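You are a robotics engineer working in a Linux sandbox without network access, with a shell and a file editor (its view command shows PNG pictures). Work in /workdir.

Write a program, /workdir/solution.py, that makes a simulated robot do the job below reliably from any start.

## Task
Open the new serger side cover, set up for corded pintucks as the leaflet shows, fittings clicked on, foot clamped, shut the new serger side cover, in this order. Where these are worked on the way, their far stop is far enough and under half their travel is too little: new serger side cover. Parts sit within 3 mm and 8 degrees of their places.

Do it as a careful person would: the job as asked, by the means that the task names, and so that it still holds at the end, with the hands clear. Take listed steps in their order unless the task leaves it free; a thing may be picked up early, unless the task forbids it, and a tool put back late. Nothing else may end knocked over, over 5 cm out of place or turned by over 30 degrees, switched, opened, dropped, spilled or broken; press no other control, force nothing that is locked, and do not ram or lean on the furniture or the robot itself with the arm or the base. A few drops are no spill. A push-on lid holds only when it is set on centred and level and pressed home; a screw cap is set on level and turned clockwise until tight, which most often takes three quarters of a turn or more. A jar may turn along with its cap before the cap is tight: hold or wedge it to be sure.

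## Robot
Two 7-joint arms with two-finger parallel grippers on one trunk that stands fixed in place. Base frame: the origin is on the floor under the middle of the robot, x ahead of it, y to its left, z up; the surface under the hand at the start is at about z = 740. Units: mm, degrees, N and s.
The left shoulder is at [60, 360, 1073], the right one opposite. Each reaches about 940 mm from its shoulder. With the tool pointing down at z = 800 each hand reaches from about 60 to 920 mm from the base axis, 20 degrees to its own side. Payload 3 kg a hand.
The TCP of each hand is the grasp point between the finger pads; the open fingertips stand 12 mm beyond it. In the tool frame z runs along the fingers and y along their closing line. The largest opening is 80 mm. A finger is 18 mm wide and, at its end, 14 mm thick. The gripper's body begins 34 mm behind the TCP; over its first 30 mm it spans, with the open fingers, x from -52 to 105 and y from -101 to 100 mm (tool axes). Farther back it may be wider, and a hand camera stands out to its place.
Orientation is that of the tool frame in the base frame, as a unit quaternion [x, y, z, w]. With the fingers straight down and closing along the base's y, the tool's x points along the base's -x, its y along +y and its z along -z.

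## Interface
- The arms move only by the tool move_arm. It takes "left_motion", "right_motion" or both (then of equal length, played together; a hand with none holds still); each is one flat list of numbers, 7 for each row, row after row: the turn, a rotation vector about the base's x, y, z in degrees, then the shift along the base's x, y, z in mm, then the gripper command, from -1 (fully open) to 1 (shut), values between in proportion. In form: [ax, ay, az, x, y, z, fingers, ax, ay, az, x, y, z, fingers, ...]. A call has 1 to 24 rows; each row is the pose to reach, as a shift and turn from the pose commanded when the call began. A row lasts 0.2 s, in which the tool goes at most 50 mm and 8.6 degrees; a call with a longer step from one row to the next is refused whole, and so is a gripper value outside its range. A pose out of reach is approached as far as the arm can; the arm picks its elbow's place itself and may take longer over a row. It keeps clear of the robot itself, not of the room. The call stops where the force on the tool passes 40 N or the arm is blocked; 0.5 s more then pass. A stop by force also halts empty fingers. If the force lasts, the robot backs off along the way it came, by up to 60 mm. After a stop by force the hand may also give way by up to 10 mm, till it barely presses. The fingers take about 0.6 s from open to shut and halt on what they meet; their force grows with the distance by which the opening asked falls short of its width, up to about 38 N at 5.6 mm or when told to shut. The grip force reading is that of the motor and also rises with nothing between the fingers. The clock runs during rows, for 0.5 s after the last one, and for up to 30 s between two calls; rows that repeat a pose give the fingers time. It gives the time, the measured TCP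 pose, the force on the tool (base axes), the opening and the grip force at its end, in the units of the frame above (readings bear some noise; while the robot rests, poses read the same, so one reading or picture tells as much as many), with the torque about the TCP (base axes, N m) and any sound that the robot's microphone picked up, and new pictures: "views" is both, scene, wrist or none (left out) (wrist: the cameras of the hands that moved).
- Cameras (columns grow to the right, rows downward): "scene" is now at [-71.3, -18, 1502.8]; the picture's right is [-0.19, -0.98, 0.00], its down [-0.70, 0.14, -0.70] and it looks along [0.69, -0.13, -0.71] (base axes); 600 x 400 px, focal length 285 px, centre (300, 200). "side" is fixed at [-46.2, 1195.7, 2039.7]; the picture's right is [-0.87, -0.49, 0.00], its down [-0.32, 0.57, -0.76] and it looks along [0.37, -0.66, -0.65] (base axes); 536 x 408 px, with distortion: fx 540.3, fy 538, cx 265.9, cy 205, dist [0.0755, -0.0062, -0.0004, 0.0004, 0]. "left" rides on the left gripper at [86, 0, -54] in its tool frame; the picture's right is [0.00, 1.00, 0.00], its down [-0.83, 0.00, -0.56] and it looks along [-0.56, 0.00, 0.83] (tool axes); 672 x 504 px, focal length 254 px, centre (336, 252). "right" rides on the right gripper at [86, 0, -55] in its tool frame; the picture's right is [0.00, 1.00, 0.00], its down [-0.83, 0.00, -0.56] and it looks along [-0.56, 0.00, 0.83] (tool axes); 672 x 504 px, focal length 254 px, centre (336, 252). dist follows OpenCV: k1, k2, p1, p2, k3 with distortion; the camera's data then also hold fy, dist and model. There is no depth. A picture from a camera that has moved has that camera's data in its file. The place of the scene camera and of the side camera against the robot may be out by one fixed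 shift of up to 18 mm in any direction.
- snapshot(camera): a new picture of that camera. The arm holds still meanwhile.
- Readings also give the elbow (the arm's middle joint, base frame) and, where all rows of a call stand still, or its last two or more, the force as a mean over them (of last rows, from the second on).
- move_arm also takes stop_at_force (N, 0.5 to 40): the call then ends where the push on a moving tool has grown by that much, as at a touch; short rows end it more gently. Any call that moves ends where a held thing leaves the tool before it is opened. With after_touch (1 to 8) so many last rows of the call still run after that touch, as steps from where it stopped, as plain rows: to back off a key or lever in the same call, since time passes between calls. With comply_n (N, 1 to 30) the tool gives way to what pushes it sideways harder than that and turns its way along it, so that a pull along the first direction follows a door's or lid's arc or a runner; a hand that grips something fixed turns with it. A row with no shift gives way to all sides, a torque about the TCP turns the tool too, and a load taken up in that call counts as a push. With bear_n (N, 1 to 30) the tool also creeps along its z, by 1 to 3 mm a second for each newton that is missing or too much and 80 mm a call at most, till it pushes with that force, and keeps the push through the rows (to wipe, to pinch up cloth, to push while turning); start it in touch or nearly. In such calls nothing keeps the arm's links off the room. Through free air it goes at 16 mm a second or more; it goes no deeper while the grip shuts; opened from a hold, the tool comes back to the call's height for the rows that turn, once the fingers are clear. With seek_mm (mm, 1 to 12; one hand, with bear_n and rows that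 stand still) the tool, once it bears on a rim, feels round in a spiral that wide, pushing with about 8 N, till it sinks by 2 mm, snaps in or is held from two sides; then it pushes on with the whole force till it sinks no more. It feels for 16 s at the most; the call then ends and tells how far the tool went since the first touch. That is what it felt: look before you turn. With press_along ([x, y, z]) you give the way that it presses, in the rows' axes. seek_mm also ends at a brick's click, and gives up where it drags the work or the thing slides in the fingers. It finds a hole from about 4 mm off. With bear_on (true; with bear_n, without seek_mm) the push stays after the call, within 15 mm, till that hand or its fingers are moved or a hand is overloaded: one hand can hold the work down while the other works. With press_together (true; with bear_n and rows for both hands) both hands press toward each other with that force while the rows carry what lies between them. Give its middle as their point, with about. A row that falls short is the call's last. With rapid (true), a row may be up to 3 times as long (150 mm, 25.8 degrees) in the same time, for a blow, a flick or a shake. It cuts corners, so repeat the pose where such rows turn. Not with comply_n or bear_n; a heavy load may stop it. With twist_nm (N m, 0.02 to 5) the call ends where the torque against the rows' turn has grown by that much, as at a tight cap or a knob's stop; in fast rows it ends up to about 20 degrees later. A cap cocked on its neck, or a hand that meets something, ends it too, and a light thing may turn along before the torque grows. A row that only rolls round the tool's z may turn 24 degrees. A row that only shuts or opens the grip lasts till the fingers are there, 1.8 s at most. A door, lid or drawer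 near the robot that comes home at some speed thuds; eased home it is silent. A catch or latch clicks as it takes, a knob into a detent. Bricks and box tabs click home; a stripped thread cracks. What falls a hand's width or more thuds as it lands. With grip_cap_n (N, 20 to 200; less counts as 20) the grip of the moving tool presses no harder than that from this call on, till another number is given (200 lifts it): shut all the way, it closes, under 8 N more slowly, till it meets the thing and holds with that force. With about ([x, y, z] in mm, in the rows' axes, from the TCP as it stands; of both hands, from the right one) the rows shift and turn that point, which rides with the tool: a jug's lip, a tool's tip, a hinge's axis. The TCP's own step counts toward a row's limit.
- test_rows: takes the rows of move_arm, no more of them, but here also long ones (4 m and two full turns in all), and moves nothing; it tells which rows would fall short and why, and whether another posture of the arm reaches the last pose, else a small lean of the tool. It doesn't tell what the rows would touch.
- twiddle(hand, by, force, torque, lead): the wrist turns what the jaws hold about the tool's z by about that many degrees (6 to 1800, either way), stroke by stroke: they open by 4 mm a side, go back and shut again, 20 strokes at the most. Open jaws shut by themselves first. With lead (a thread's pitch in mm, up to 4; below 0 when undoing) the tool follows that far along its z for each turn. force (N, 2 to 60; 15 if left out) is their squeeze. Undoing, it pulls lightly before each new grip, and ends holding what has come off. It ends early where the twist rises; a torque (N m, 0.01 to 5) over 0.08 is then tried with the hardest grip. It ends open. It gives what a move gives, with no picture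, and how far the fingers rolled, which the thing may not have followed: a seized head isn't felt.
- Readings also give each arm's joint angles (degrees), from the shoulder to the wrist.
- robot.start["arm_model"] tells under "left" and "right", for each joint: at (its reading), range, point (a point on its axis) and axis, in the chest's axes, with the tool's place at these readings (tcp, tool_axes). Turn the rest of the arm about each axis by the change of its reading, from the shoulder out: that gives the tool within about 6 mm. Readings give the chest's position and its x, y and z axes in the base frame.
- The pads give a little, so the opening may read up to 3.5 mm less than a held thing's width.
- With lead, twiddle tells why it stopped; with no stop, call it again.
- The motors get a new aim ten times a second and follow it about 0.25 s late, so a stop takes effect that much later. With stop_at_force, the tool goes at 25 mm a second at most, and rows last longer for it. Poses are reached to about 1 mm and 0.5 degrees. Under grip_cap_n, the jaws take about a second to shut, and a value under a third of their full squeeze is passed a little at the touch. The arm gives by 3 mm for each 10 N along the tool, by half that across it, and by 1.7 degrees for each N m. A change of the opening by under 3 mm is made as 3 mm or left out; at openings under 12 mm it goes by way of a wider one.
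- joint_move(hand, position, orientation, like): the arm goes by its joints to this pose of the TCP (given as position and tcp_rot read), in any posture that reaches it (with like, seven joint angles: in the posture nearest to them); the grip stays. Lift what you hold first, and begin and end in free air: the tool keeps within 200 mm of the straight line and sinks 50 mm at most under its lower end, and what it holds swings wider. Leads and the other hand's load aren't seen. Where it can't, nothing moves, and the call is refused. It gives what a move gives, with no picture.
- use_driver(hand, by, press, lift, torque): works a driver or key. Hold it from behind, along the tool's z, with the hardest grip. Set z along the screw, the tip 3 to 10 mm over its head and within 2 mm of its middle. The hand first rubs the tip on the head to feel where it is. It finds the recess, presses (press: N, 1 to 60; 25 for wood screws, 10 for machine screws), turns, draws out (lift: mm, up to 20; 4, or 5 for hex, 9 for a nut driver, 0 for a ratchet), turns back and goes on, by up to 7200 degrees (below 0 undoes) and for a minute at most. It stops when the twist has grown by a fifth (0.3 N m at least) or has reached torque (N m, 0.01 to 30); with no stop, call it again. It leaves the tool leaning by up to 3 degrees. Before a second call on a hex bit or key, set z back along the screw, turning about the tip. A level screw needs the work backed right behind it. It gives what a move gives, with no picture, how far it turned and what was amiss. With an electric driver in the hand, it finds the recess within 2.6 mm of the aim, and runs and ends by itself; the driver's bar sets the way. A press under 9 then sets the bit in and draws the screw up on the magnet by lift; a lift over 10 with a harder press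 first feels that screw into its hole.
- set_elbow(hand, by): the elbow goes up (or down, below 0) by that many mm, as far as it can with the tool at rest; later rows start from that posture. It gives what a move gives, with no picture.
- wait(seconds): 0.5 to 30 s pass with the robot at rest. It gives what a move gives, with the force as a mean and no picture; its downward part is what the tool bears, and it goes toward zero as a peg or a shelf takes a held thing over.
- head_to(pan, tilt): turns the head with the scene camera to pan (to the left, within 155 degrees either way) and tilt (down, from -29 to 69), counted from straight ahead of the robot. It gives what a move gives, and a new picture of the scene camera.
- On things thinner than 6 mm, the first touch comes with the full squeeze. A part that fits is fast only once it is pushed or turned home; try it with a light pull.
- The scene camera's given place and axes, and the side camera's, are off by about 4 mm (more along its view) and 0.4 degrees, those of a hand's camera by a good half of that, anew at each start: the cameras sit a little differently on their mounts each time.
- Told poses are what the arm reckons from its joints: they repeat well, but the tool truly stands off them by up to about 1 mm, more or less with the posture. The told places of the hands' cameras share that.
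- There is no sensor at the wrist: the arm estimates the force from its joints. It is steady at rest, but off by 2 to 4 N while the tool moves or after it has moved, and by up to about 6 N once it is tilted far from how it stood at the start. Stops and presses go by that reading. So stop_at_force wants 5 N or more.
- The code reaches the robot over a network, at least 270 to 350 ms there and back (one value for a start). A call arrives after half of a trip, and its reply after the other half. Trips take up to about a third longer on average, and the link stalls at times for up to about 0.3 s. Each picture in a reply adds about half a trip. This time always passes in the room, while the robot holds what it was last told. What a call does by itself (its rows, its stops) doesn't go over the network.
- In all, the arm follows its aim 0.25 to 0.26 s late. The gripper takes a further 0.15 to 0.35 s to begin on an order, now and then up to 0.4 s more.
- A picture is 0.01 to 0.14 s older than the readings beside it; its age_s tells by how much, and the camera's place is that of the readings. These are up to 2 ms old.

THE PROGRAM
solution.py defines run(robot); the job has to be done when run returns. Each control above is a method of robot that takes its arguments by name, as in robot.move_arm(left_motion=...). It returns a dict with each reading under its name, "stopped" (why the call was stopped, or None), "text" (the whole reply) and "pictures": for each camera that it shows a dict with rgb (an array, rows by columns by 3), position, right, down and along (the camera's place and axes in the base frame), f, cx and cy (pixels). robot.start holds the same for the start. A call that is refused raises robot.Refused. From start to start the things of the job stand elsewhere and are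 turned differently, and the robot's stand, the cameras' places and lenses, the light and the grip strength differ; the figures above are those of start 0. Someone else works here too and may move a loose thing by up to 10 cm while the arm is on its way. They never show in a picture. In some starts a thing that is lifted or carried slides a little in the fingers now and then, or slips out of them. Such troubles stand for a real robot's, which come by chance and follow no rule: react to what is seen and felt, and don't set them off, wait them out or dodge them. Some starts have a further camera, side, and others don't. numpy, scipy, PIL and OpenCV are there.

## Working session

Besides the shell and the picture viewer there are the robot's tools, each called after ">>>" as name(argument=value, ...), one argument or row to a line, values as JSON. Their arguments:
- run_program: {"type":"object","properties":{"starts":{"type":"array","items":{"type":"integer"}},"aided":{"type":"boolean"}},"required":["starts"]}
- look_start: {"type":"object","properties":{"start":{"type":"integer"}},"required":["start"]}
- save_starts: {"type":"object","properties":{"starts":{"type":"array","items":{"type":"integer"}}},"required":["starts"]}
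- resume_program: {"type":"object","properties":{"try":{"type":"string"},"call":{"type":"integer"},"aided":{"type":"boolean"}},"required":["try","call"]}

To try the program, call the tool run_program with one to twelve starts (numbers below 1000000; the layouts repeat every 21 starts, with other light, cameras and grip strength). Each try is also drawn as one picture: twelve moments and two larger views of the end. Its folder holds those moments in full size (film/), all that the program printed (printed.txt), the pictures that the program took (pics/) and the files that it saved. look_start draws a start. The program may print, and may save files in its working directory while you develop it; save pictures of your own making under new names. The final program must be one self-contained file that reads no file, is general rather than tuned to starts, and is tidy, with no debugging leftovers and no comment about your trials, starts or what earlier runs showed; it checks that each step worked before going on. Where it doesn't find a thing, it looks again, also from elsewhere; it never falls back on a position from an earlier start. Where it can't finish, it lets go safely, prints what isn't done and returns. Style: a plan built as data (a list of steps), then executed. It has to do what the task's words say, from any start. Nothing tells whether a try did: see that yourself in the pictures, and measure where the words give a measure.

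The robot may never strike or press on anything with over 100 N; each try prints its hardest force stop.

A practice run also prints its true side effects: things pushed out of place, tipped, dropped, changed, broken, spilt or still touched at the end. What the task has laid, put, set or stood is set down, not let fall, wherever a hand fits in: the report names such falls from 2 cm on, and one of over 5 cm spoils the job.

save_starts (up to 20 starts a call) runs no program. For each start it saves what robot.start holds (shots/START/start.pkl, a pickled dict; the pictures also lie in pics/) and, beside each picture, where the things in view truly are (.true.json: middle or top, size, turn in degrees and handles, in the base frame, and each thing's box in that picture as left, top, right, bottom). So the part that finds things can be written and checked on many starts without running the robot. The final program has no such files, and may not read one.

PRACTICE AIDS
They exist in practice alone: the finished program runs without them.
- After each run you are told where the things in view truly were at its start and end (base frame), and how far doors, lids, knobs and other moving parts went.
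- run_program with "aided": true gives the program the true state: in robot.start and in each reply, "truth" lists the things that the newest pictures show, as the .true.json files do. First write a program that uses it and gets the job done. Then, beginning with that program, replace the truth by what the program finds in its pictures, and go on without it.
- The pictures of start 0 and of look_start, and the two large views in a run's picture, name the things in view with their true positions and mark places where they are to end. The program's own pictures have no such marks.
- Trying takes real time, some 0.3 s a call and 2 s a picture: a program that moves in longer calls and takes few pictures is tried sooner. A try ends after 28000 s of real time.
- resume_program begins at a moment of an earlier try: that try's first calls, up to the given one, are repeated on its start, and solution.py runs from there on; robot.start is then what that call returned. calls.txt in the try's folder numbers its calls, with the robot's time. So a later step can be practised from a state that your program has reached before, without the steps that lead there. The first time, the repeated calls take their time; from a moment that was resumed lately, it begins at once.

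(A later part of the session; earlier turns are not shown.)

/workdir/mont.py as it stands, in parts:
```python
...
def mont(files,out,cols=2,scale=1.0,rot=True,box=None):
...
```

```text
truly, at the start (base frame, mm): new serger side cover middle [429.0, -19.0, 809.0], turned to -0.0 degrees (shut 0.0, open 55.0); corded tuck foot middle [541.0, 328.0, 764.0], turned -96.0 degrees; cone holder middle [530.0, -390.0, 762.0], turned -81.0 degrees; serger cone middle [626.0, -480.0, 796.0], turned -94.0 degrees; cone holder middle [450.0, -387.0, 762.0], turned -82.0 degrees; serger cone middle [717.0, -536.0, 796.0], turned -70.0 degrees; cone holder middle [538.0, -595.0, 762.0], turned -86.0 degrees; serger cone middle [652.0, -400.0, 796.0], turned -103.0 degrees; cord reel middle [505.0, -307.0, 758.0], turned -118.0 degrees; pintuck guide middle [539.0, 277.0, 763.0], turned -96.0 degrees; reel cap middle [455.0, -501.0, 746.0], turned -96.0 degrees; thread bar middle [887.0, -411.0, 840.0], turned 154.0 degrees; new serger presser foot lever middle [441.0, 48.0, 912.0], turned to 0.0 degrees (shut 0.0, open 50.0); new serger hem selector middle [521.0, -232.0, 964.0], slid to -0.0 (shut 0.0, open 14.0); new serger speed slider middle [476.0, -100.0, 959.0], slid to 0.0 (shut 0.0, open 20.0); new serger stitch length dial middle [572.0, -283.0, 962.0], turned to 90.0 degrees (shut 0.0, open 180.0)
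truly, at the end (base frame, mm): new serger side cover middle [429.0, -19.0, 809.0], turned to 0.0 degrees (shut 0.0, open 55.0); corded tuck foot middle [464.0, -56.0, 859.0], turned -70.0 degrees; cone holder middle [700.0, -170.0, 971.0], turned 49.0 degrees; serger cone middle [675.0, -103.0, 1009.0], turned -95.0 degrees; cone holder middle [676.0, -102.0, 971.0], turned 124.0 degrees; serger cone middle [700.0, -170.0, 1009.0], turned -30.0 degrees; cone holder middle [722.0, -244.0, 971.0], turned 24.0 degrees; serger cone middle [722.0, -244.0, 1009.0], turned -67.0 degrees; cord reel middle [636.0, -280.0, 967.0], turned -28.0 degrees; pintuck guide middle [420.0, -68.0, 856.0], turned -70.0 degrees; reel cap middle [635.0, -280.0, 991.0], turned -67.0 degrees; thread bar middle [636.0, -172.0, 1198.0], turned -70.0 degrees; new serger stitch length dial middle [572.0, -283.0, 962.0], turned to 90.0 degrees (shut 0.0, open 180.0); new serger hem selector middle [521.0, -232.0, 964.0], slid to -0.0 (shut 0.0, open 14.0)
truly, parts that move: new serger side cover turns from 0 (shut) to 55 (open) degrees: -0 at the start, -0 to 55 on the way, 0 at the end; new serger presser foot lever turns from 0 (shut) to 50 (open) degrees: 0 at the start, 0 to 50 on the way, 50 at the end; new serger hem selector slides from 0 (shut) to 14 (open) mm: -0 at the start, -0 to -0 on the way, -0 at the end; new serger speed slider slides from 0 (shut) to 20 (open) mm: 0 at the start, 0 to 0 on the way, 0 at the end; new serger stitch length dial turns from 0 (shut) to 180 (open) degrees: 90 at the start, 90 to 90 on the way, 90 at the end; new serger threading door turns from 0 (shut) to 85 (open) degrees: -0 at the start, -0 to -0 on the way, -0 at the end; new serger presser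 bar slides from 0 (shut) to 7 (open) mm: 0 at the start, 0 to 6.6 on the way, 6.5 at the end; new serger needle bar slides from 0 (shut) to 14 (open) mm: -0 at the start, -0 to -0 on the way, -0 at the end
done: look the table over
done: lay the foot ready on the needle plate
trouble: lay the guide ready on the bed: what was gripped has slipped out of the fingers
done: lay the guide ready on the bed
done: open the side cover
done: slide the foot under the presser bar
done: clamp the foot with the lever
done: try the foot with a light pull
trouble: click the guide into its pocket: the guide isn't where it was put
done: click the guide into its pocket
done: put a cone holder on the middle pin
done: put a cone holder on the left pin
done: put a cone holder on the right pin
done: put the yellow cone on the middle pin
done: put the orange cone on the left pin
done: put the blue cone on the right pin
done: put the cord reel on the front pin
done: click the cap on over the reel
done: stand the thread bar in the mast
done: turn the bar's long arm to the left
done: click the bar home
done: shut the side cover
done: take the hands clear

start 179: the program ran to its end; ended at 1303 s after 630 calls; force stops 2, the hardest at 47 N; side effects: tuck mast is still touched; picture: runs/070_start179/film.png
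truly, at the start (base frame, mm): new serger side cover middle [479.0, 31.0, 809.0], turned to -0.0 degrees (shut 0.0, open 55.0); corded tuck foot middle [601.0, 252.0, 764.0], turned -53.0 degrees; cone holder middle [536.0, -216.0, 762.0], turned -81.0 degrees; serger cone middle [739.0, -422.0, 796.0], turned -102.0 degrees; cone holder middle [618.0, -379.0, 762.0], turned -79.0 degrees; serger cone middle [699.0, -516.0, 796.0], turned -82.0 degrees; cone holder middle [556.0, -548.0, 762.0], turned -66.0 degrees; serger cone middle [705.0, -327.0, 796.0], turned -110.0 degrees; cord reel middle [511.0, -353.0, 758.0], turned -100.0 degrees; pintuck guide middle [635.0, 214.0, 763.0], turned -53.0 degrees; reel cap middle [398.0, -408.0, 746.0], turned -88.0 degrees; thread bar middle [920.0, -310.0, 840.0], turned -180.0 degrees; new serger hem selector middle [571.0, -182.0, 964.0], slid to -0.0 (shut 0.0, open 14.0); new serger stitch length dial middle [622.0, -233.0, 962.0], turned to 90.0 degrees (shut 0.0, open 180.0); new serger presser foot lever middle [491.0, 98.0, 912.0], turned to 0.0 degrees (shut 0.0, open 50.0); new serger speed slider middle [526.0, -50.0, 959.0], slid to 0.0 (shut 0.0, open 20.0)
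truly, at the end (base frame, mm): new serger side cover middle [461.0, 79.0, 806.0], turned to 55.0 degrees (shut 0.0, open 55.0); corded tuck foot middle [514.0, -7.0, 859.0], turned -70.0 degrees; cone holder middle [771.0, -194.0, 971.0], turned -21.0 degrees; serger cone middle [725.0, -55.0, 1009.0], turned -101.0 degrees; cone holder middle [725.0, -53.0, 971.0], turned 126.0 degrees; serger cone middle [749.0, -122.0, 1009.0], turned -62.0 degrees; cone holder middle [750.0, -121.0, 971.0], turned 139.0 degrees; serger cone middle [771.0, -196.0, 1009.0], turned -74.0 degrees; cord reel middle [685.0, -231.0, 967.0], turned 70.0 degrees; pintuck guide middle [470.0, -18.0, 856.0], turned -71.0 degrees; reel cap middle [685.0, -230.0, 991.0], turned -63.0 degrees; thread bar middle [712.0, -120.0, 1206.0], turned -108.0 degrees; new serger stitch length dial middle [622.0, -233.0, 962.0], turned to 90.0 degrees (shut 0.0, open 180.0); new serger hem selector middle [571.0, -182.0, 964.0], slid to -0.0 (shut 0.0, open 14.0)
truly, parts that move: new serger side cover turns from 0 (shut) to 55 (open) degrees: -0 at the start, -0 to 55 on the way, 55 at the end; new serger hem selector slides from 0 (shut) to 14 (open) mm: -0 at the start, -0 to -0 on the way, -0 at the end; new serger stitch length dial turns from 0 (shut) to 180 (open) degrees: 90 at the start, 90 to 90 on the way, 90 at the end; new serger presser foot lever turns from 0 (shut) to 50 (open) degrees: 0 at the start, 0 to 50 on the way, 50 at the end; new serger speed slider slides from 0 (shut) to 20 (open) mm: 0 at the start, 0 to 0 on the way, 0 at the end; new serger threading door turns from 0 (shut) to 85 (open) degrees: -0 at the start, -0 to -0 on the way, -0 at the end; new serger needle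 bar slides from 0 (shut) to 14 (open) mm: -0 at the start, -0 to -0 on the way, -0 at the end; new serger presser bar slides from 0 (shut) to 7 (open) mm: 0 at the start, 0 to 6.5 on the way, 6.5 at the end
done: look the table over
done: lay the foot ready on the needle plate
done: lay the guide ready on the bed
done: open the side cover
done: slide the foot under the presser bar
done: clamp the foot with the lever
done: try the foot with a light pull
trouble: click the guide into its pocket: the guide isn't where it was put
done: click the guide into its pocket
done: put a cone holder on the middle pin
done: put a cone holder on the left pin
done: put a cone holder on the right pin
done: put the yellow cone on the middle pin
done: put the orange cone on the left pin
done: put the blue cone on the right pin
done: put the cord reel on the front pin
trouble: click the cap on over the reel: the cap doesn't stand where it was put
done: click the cap on over the reel
trouble: stand the thread bar in the mast: the bar has moved
trouble: stand the thread bar in the mast: the bar doesn't stand where it was put
trouble: stand the thread bar in the mast: the right hand was stopped: stopped in row 3 (right hand): the force on the tool passed its limit at 47 N (the readings are from after the stop); the commanded pose is now the measured one
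trouble: stand the thread bar in the mast: there is no place to put the bar down
trouble: stand the thread bar in the mast: there is no place to put the bar down
trouble: stand the thread bar in the mast: there is no place to put the bar down
trouble: stand the thread bar in the mast: there is no place to put the bar down
trouble: stand the thread bar in the mast: there is no place to put the bar down
trouble: stand the thread bar in the mast: there is no place to put the bar down
trouble: stand the thread bar in the mast: there is no place to put the bar down
trouble: stand the thread bar in the mast: there is no place to put the bar down
trouble: stand the thread bar in the mast: there is no place to put the bar down
not done: stand the thread bar in the mast; turn the bar's long arm to the left; click the bar home; shut the side cover; take the hands clear

start 180: the program ran to its end; ended at 1093 s after 538 calls; force stops 0; side effects: none; picture: runs/070_start180/film.png
truly, at the start (base frame, mm): new serger side cover middle [429.0, -19.0, 809.0], turned to -0.0 degrees (shut 0.0, open 55.0); corded tuck foot middle [525.0, 162.0, 764.0], turned -118.0 degrees; cone holder middle [461.0, -368.0, 762.0], turned -116.0 degrees; serger cone middle [716.0, -449.0, 796.0], turned -79.0 degrees; cone holder middle [621.0, -494.0, 762.0], turned -116.0 degrees; serger cone middle [653.0, -603.0, 796.0], turned -91.0 degrees; cone holder middle [531.0, -463.0, 762.0], turned -82.0 degrees; serger cone middle [617.0, -362.0, 796.0], turned -103.0 degrees; cord reel middle [466.0, -256.0, 758.0], turned -67.0 degrees; pintuck guide middle [505.0, 115.0, 763.0], turned -118.0 degrees; reel cap middle [447.0, -441.0, 746.0], turned -67.0 degrees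; thread bar middle [800.0, -325.0, 840.0], turned -159.0 degrees; new serger hem selector middle [521.0, -232.0, 964.0], slid to -0.0 (shut 0.0, open 14.0); new serger speed slider middle [476.0, -100.0, 959.0], slid to 0.0 (shut 0.0, open 20.0); new serger stitch length dial middle [572.0, -283.0, 962.0], turned to 90.0 degrees (shut 0.0, open 180.0); new serger presser foot lever middle [441.0, 48.0, 912.0], turned to 0.0 degrees (shut 0.0, open 50.0)
truly, at the end (base frame, mm): new serger side cover middle [429.0, -19.0, 809.0], turned to 0.0 degrees (shut 0.0, open 55.0); corded tuck foot middle [464.0, -57.0, 859.0], turned -69.0 degrees; cone holder middle [721.0, -244.0, 971.0], turned -40.0 degrees; serger cone middle [674.0, -102.0, 1009.0], turned -79.0 degrees; cone holder middle [675.0, -102.0, 971.0], turned 89.0 degrees; serger cone middle [700.0, -171.0, 1009.0], turned -66.0 degrees; cone holder middle [700.0, -170.0, 971.0], turned 29.0 degrees; serger cone middle [721.0, -244.0, 1009.0], turned -73.0 degrees; cord reel middle [636.0, -279.0, 967.0], turned 8.0 degrees; pintuck guide middle [420.0, -68.0, 856.0], turned -70.0 degrees; reel cap middle [635.0, -280.0, 991.0], turned -37.0 degrees; thread bar middle [636.0, -173.0, 1198.0], turned -69.0 degrees; new serger stitch length dial middle [572.0, -283.0, 962.0], turned to 90.0 degrees (shut 0.0, open 180.0); new serger hem selector middle [521.0, -232.0, 964.0], slid to -0.0 (shut 0.0, open 14.0)
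truly, parts that move: new serger side cover turns from 0 (shut) to 55 (open) degrees: -0 at the start, -0 to 55 on the way, 0 at the end; new serger hem selector slides from 0 (shut) to 14 (open) mm: -0 at the start, -0 to -0 on the way, -0 at the end; new serger speed slider slides from 0 (shut) to 20 (open) mm: 0 at the start, 0 to 0 on the way, 0 at the end; new serger stitch length dial turns from 0 (shut) to 180 (open) degrees: 90 at the start, 90 to 90 on the way, 90 at the end; new serger presser foot lever turns from 0 (shut) to 50 (open) degrees: 0 at the start, 0 to 50 on the way, 50 at the end; new serger presser bar slides from 0 (shut) to 7 (open) mm: 0 at the start, 0 to 6.5 on the way, 6.5 at the end; new serger needle bar slides from 0 (shut) to 14 (open) mm: -0 at the start, -0 to -0 on the way, -0 at the end; new serger threading door turns from 0 (shut) to 85 (open) degrees: -0 at the start, -0 to -0 on the way, -0 at the end
done: look the table over
done: lay the foot ready on the needle plate
done: lay the guide ready on the bed
done: open the side cover
done: slide the foot under the presser bar
done: clamp the foot with the lever
done: try the foot with a light pull
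done: click the guide into its pocket
done: put a cone holder on the middle pin
done: put a cone holder on the left pin
done: put a cone holder on the right pin
done: put the yellow cone on the middle pin
done: put the orange cone on the left pin
done: put the blue cone on the right pin
done: put the cord reel on the front pin
done: click the cap on over the reel
done: stand the thread bar in the mast
done: turn the bar's long arm to the left
done: click the bar home
done: shut the side cover
done: take the hands clear

start 181: the program ran to its end; ended at 1838 s after 885 calls; force stops 0; side effects: none; picture: runs/070_start181/film.png
truly, at the start (base frame, mm): new serger side cover middle [579.0, 131.0, 809.0], turned to -0.0 degrees (shut 0.0, open 55.0); corded tuck foot middle [728.0, 442.0, 764.0], turned -117.0 degrees; cone holder middle [664.0, -247.0, 762.0], turned -81.0 degrees; serger cone middle [773.0, -318.0, 796.0], turned -92.0 degrees; cone holder middle [758.0, -230.0, 762.0], turned -108.0 degrees; serger cone middle [783.0, -460.0, 796.0], turned -92.0 degrees; cone holder middle [643.0, -440.0, 762.0], turned -65.0 degrees; serger cone middle [662.0, -155.0, 796.0], turned -109.0 degrees; cord reel middle [583.0, -250.0, 758.0], turned -100.0 degrees; pintuck guide middle [708.0, 395.0, 763.0], turned -117.0 degrees; reel cap middle [696.0, -326.0, 746.0], turned -85.0 degrees; thread bar middle [949.0, -327.0, 840.0], turned -159.0 degrees; new serger presser foot lever middle [591.0, 198.0, 912.0], turned to 0.0 degrees (shut 0.0, open 50.0); new serger speed slider middle [626.0, 50.0, 959.0], slid to 0.0 (shut 0.0, open 20.0); new serger stitch length dial middle [722.0, -133.0, 962.0], turned to 90.0 degrees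 (shut 0.0, open 180.0); new serger hem selector middle [671.0, -82.0, 964.0], slid to -0.0 (shut 0.0, open 14.0)
truly, at the end (base frame, mm): new serger side cover middle [579.0, 131.0, 809.0], turned to 0.0 degrees (shut 0.0, open 55.0); corded tuck foot middle [613.0, 92.0, 859.0], turned -68.0 degrees; cone holder middle [871.0, -93.0, 971.0], turned -141.0 degrees; serger cone middle [826.0, 48.0, 1009.0], turned -67.0 degrees; cone holder middle [825.0, 48.0, 971.0], turned -179.0 degrees; serger cone middle [850.0, -19.0, 1009.0], turned -151.0 degrees; cone holder middle [850.0, -21.0, 971.0], turned -136.0 degrees; serger cone middle [872.0, -92.0, 1009.0], turned -69.0 degrees; cord reel middle [786.0, -130.0, 967.0], turned 120.0 degrees; pintuck guide middle [570.0, 82.0, 856.0], turned -70.0 degrees; reel cap middle [785.0, -130.0, 991.0], turned -52.0 degrees; thread bar middle [786.0, -22.0, 1198.0], turned -70.0 degrees
truly, parts that move: new serger side cover turns from 0 (shut) to 55 (open) degrees: -0 at the start, -0 to 55 on the way, 0 at the end; new serger presser foot lever turns from 0 (shut) to 50 (open) degrees: 0 at the start, 0 to 50 on the way, 50 at the end; new serger speed slider slides from 0 (shut) to 20 (open) mm: 0 at the start, 0 to 0 on the way, 0 at the end; new serger stitch length dial turns from 0 (shut) to 180 (open) degrees: 90 at the start, 90 to 90 on the way, 90 at the end; new serger hem selector slides from 0 (shut) to 14 (open) mm: -0 at the start, -0 to -0 on the way, -0 at the end; new serger needle bar slides from 0 (shut) to 14 (open) mm: -0 at the start, -0 to -0 on the way, -0 at the end; new serger presser bar slides from 0 (shut) to 7 (open) mm: 0 at the start, 0 to 3 on the way, 3 at the end; new serger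 looper cover turns from 0 (shut) to 80 (open) degrees: 0 at the start, 0 to 0 on the way, -0 at the end
done: look the table over
trouble: lay the foot ready on the needle plate: what was gripped has slipped out of the fingers
done: lay the foot ready on the needle plate
done: lay the guide ready on the bed
done: open the side cover
done: slide the foot under the presser bar
done: clamp the foot with the lever
trouble: try the foot with a light pull: the foot isn't held
trouble: try the foot with a light pull: the foot isn't held
trouble: try the foot with a light pull: the foot isn't held
trouble: try the foot with a light pull: the foot isn't held
trouble: try the foot with a light pull: the foot isn't held
trouble: try the foot with a light pull: the foot isn't held
done: try the foot with a light pull
done: click the guide into its pocket
done: put a cone holder on the middle pin
done: put a cone holder on the left pin
done: put a cone holder on the right pin
done: put the yellow cone on the middle pin
done: put the orange cone on the left pin
done: put the blue cone on the right pin
done: put the cord reel on the front pin
done: click the cap on over the reel
done: stand the thread bar in the mast
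done: turn the bar's long arm to the left
done: click the bar home
done: shut the side cover
done: take the hands clear
```

```bash
cd /workdir; ls runs/070_start181 runs/070_start181/pics | head -30; grep -n "heard\|click" runs/070_start181/calls.txt | head; sed -n 1,6p runs/070_start181/calls.txt | cut -c1-250; wc -l runs/070_start181/calls.txt; cat lg.sh rs.sh
```

```text
runs/070_start181:
calls.txt
film
film.png
pics
printed.txt
solution.py

runs/070_start181/pics:
000_left.json
000_left.png
000_right.json
000_right.png
000_scene.json
000_scene.png
000_side.json
000_side.png
005_left.json
005_left.png
007_left.json
007_left.png
011_left.json
011_left.png
015_left.json
015_left.png
018_left.json
018_left.png
023_right.json
023_right.png
026_right.json
1 2.2 s joint_move
2 4.8 s joint_move
3 6.2 s joint_move
4 7.3 s move_arm
5 9.9 s joint_move
6 11.0 s move_arm
885 runs/070_start181/calls.txt
#!/bin/bash
# lg.sh RUN START [from] [to] : dev log between call numbers
awk -v a=${3:-0} -v b=${4:-99999} '{n=substr($1,2)+0; if($1!~/^\[/||(n>=a&&n<=b))print}' /workdir/runs/$1_start$2/log.txt | grep -v "ROUTE\|grip (" | uniq | awk '{k=$3 $4; if($3=="plan"&&k==p){c++; if(c>1)next} else c=0; p=k; print}' | cut -c1-${W:-180} | head -${N:-70}
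#!/bin/bash
# rs.sh RUN_startS N [exp.py] : solution.py that resumes the program's state at call N
cd /workdir; (cat src/*.py devtail.py; echo "_RESUME=_pickle.loads(_z.decompress(_b64.b64decode('$(cat runs/$1/state_$2.b64)')))"; [ -n "$3" ] && cat $3) > solution.py; python -m py_compile solution.py && python -m pyflakes solution.py 2>/dev/null | head -5; wc -c solution.py
```

View /workdir/runs/070_start179/film.png

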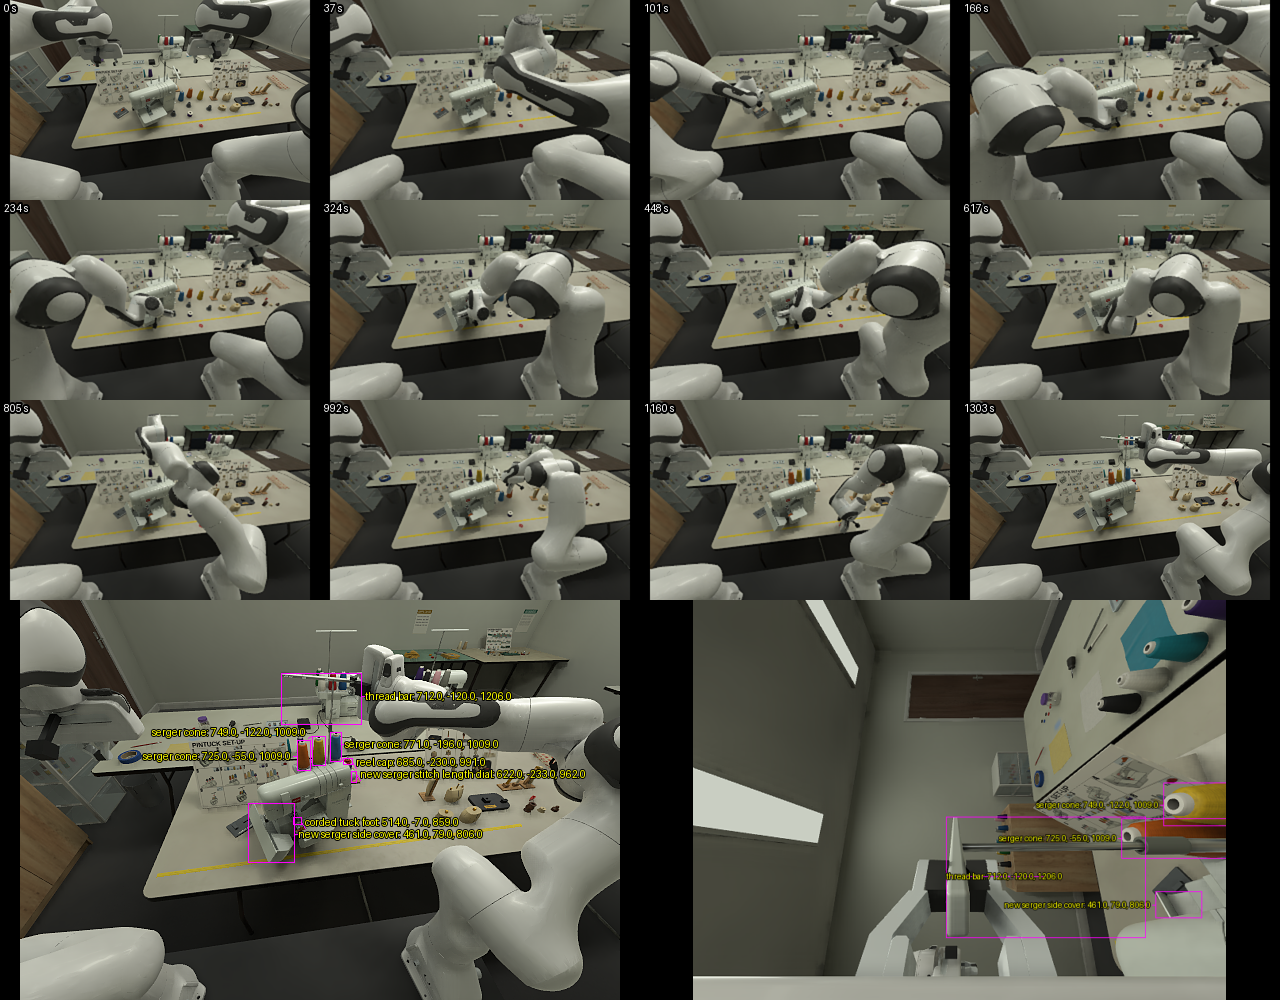

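```bash
cd /workdir && ls runs/070_start179/pics/*.png | tail -14 | xargs -n1 basename | tr '\n' ' '; echo; tail -45 runs/070_start179/calls.txt | tr '\n' ';'; echo; ls runs/070_start181/pics/*.png | xargs -n1 basename | tr '\n' ' ' | cut -c1-1100; echo; cat mont.py; sed -n 1,208p src/g_parts.py | grep -n "FOOT\|BAR" | head -30
```

```text
618_right.png 623_right.png 634_right.png 639_right.png 641_right.png 643_right.png 645_right.png 655_right.png 657_right.png 663_right.png 668_right.png 671_right.png 676_right.png 679_right.png 
586 1214.5 s joint_move;587 1215.6 s move_arm;588 1217.3 s joint_move;589 1218.5 s move_arm;590 1220.3 s move_arm;591 1221.6 s move_arm;592 1224.8 s move_arm;593 1226.7 s move_arm;594 1229.2 s move_arm;595 1232.8 s joint_move;596 1234.7 s joint_move;597 1236.0 s joint_move;598 1237.0 s move_arm;599 1239.0 s move_arm;600 1240.1 s move_arm;601 1241.7 s move_arm;602 1243.0 s move_arm;603 1246.4 s move_arm;604 1248.1 s move_arm;605 1250.5 s move_arm;606 1251.6 s move_arm;607 1254.1 s move_arm;608 1256.1 s joint_move;609 1257.9 s joint_move;610 1260.3 s joint_move;611 1261.5 s move_arm;612 1264.2 s joint_move;613 1266.1 s joint_move;614 1267.2 s move_arm;615 1269.6 s move_arm;616 1272.2 s joint_move;617 1275.0 s joint_move;618 1277.4 s move_arm;619 1278.5 s move_arm;620 1281.5 s joint_move;621 1282.8 s joint_move;622 1283.9 s move_arm;623 1285.5 s move_arm;624 1288.8 s move_arm;625 1290.6 s move_arm;626 1292.1 s move_arm;627 1295.8 s move_arm;628 1297.1 s move_arm;629 1301.0 s move_arm;630 1302.4 s move_arm;
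000_left.png 000_right.png 000_scene.png 000_side.png 005_left.png 007_left.png 011_left.png 015_left.png 018_left.png 023_right.png 026_right.png 030_right.png 032_right.png 036_right.png 038_right.png 046_left.png 054_left.png 059_left.png 061_left.png 079_left.png 081_left.png 085_left.png 088_left.png 091_left.png 096_right.png 098_right.png 102_right.png 104_right.png 108_right.png 110_right.png 116_left.png 121_left.png 125_left.png 130_left.png 136_left.png 138_left.png 156_left.png 163_left.png 165_left.png 171_left.png 174_left.png 200_left.png 205_left.png 207_left.png 228_left.png 235_left.png 239_left.png 242_left.png 244_left.png 263_left.png 282_right.png 305_right.png 325_right.png 344_right.png 362_right.png 383_right.png 385_right.png 408_right.png 410_right.png 432_right.png 434_right.png 457_right.png 459_right.png 481_right.png 483_right.png 503_right.png 506_right.png 527_right.png 529_right.png 565_right.png 567_right.png 576_right.png 582_right.png 589_left.png 592_left.png 606_left.png 612_left.png 619_right.png 621_right.png 630_right.png 636_right.png 639_le

import sys,glob
from PIL import Image, ImageDraw
def mont(files,out,cols=2,scale=1.0,rot=True,box=None):
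    ims=[]
    for f in files:
        im=Image.open(f).convert('RGB')
        if rot and ('left' in f or 'right' in f): im=im.rotate(180)
        if box: im=im.crop(box)
        if scale!=1: im=im.resize((int(im.width*scale),int(im.height*scale)),Image.LANCZOS)
        ImageDraw.Draw(im).text((3,3),f.split('/')[-1][:-4],fill=(255,255,0)); ims.append(im)
    w=max(i.width for i in ims);h=max(i.height for i in ims)
    W=Image.new('RGB',(w*cols,h*((len(ims)+cols-1)//cols)))
    for i,im in enumerate(ims): W.paste(im,((i%cols)*w,(i//cols)*h))
    W.save(out)
7:MAST, BAR_DEPTH = (98.0, -278.8), 35.0
135:        step = 360 if self.any_yaw(R) else 5 if self is BAR else 30
159:FOOT = Kind([("any", np.vstack([corners((-9.3, -8, 0), (9.3, 16, 2.4)), corners((-9.3, -20.8, 5), (9.3, -20.8, 6.6))])),
172:FOOT.shape.reversible = GUIDE.shape.reversible = True
173:FOOT.shape.underside = Shape([
177:BAR = Kind([("any", corners((-88, -7, 170.5), (170, 7, 178))), ("any", rings((3, 0), (3, 170.5)))],
181:BAR_IN_STAND = Shape([*BAR.shape.pieces, (None, rings((12, -10), (12, 55)))])
```

```bash
cd /workdir && python - <<'E'
from mont import mont
d='runs/070_start179/pics/'
mont([d+f'{n}_right.png' for n in (634,639,641,643,645,655,657,663,668,671,676,679)],'v/a179.png',cols=4,scale=0.6)
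d='runs/070_start181/pics/'
mont([d+f'{n}_right.png' for n in (282,305,325,344,362,383,385,408,503,506,527,529)],'v/a181.png',cols=4,scale=2.0,box=(236,130,436,330))
E
sed -n 150,208p src/g_parts.py
```

```text
               ("black", rings((7.2, 44.4)))],
              [Post((0, 0, 0), 4, 25), Post((0, 0, 4), 40, 16, 12.5)], grasps_from_above(27, 20, 30),
              [turn(Y, 107), turn(Y, 180)], grasps_across((30, 27), (2, 49)), 36)
REEL = Kind([("purple", rings((19, 3), (19, 33))), ("any", rings((21, 33), (21, 36))), ("black", rings((7, 36)))],
            [Post((0, 0, 0), 36, 21)], grasps_from_above(41, 20, 26),
            [turn(Y, 90)], grasps_across((28, 41), (8, 41)) + grasps_round((0, 0, 18), "z", 36, 2), 30)
CAP = Kind([("red", rings((17, 0), (17, 3))), ("red", rings((10, 3), (10, 12)))],
           [Post((0, 0, 0), 3, 17), Post((0, 0, 3), 9, 10)], grasps_from_above(19, 4.2),
           [turn(Y, 180)], grasps_round((0, 0, 1.5), "y", 33), 60)
FOOT = Kind([("any", np.vstack([corners((-9.3, -8, 0), (9.3, 16, 2.4)), corners((-9.3, -20.8, 5), (9.3, -20.8, 6.6))])),
             ("orange", corners((-8.5, 14.2, 4.9), (8.5, 20.1, 4.9)))],
            [Block((-9.3, -21, 0), (9.3, 21, 8))],
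            grasps_from_above(18, -2, at=(0, -4.7), azimuths=(90, -90), usual=30, step=5),
            [turn(Y, 180), turn(Y, 90), turn(Y, -90)],
            grasps_round((0, 6, 2), "x", 18) + grasps_round((0, 0, 4), "y", 41), 55, False, (760.0,))
GUIDE = Kind([("orange", np.vstack([corners((-5, -5.7, 2), (15, 5.7, 2)), corners((-1, -5.7, 5.4), (8.5, 5.7, 5.4))])),
              ("orange", corners((-15, -6, 0), (15, 6, 2))),
              ("orange", rings((4.9, -4.3), (4.9, 4.3))[:, (0, 2, 1)] + (4, 0, 10.3))],
             [Block((-15, -6, 0), (15, 6, 3)), Block((-1, -5, 3), (9, 5, 15))],
             grasps_from_above(9, 2.8, at=(3.5, 0), azimuths=(0, 180), usual=30),
             [turn(Y, -143), turn(Y, 122), turn(X, 96.5), turn(X, -96.5)],
             grasps_round((3.5, 0, 6), "y", 9.5) + grasps_round((0, 0, 1), "x", 29), (0, 40), False, (756.0,))
FOOT.shape.reversible = GUIDE.shape.reversible = True
FOOT.shape.underside = Shape([
    ("any", corners((-9.3, -11.5, 0), (9.3, 21, 2.4))),
    ("any", np.vstack([corners((-9.3, y, z), (9.3, y, z + 2)) for y, z in ((-11.5, 0), (-20.8, 4))]))],
    [[(-9.3, -11.5, 0), (9.3, -11.5, 0)]])
BAR = Kind([("any", corners((-88, -7, 170.5), (170, 7, 178))), ("any", rings((3, 0), (3, 170.5)))],
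           [Post((0, 0, 0), 169, 3), Block((-89, -7, 170), (171, 21, 178))], list(bar_grasps()),
           [turn(X, 88.7), turn(X, -84)], list(bar_grasps()), is_round=False)
STEM = Shape([("any", rings((3, 0), (3, 90)))])
BAR_IN_STAND = Shape([*BAR.shape.pieces, (None, rings((12, -10), (12, 55)))])
STAND = Kind([("wood", corners((-50, -40, 10), (50, 40, 10))), ("any", rings((12, 10), (12, 65)))],
             [Block((-50, -40, 0), (50, 40, 10)), Post((0, 0, 10), 55, 12)], is_round=False)


class Part:
    """A part, where it was last seen, and whether it is still to be fitted."""

    def __init__(self, name, kind):
        self.name, self.kind, self.pose, self.seen, self.loose = name, kind, None, None, True

    def unplace(self):
        self.seen, self.pose = self.middle(), None

    def located(self):
        if self.pose is None:
            raise Trouble(f"the {self.name} isn't to be seen")
        return self

    def middle(self):
        return self.pose.at(self.kind.shape.middle) if self.pose else self.seen

    def is_at(self, pose, distance, angle=181):
        return (self.located().pose.upright and np.linalg.norm(self.pose.p - pose.p) < distance and
                abs(wrapped(self.pose.yaw - pose.yaw)) < angle)

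    def solids(self):
        return [solid.moved(self.pose) for solid in self.kind.body]
```

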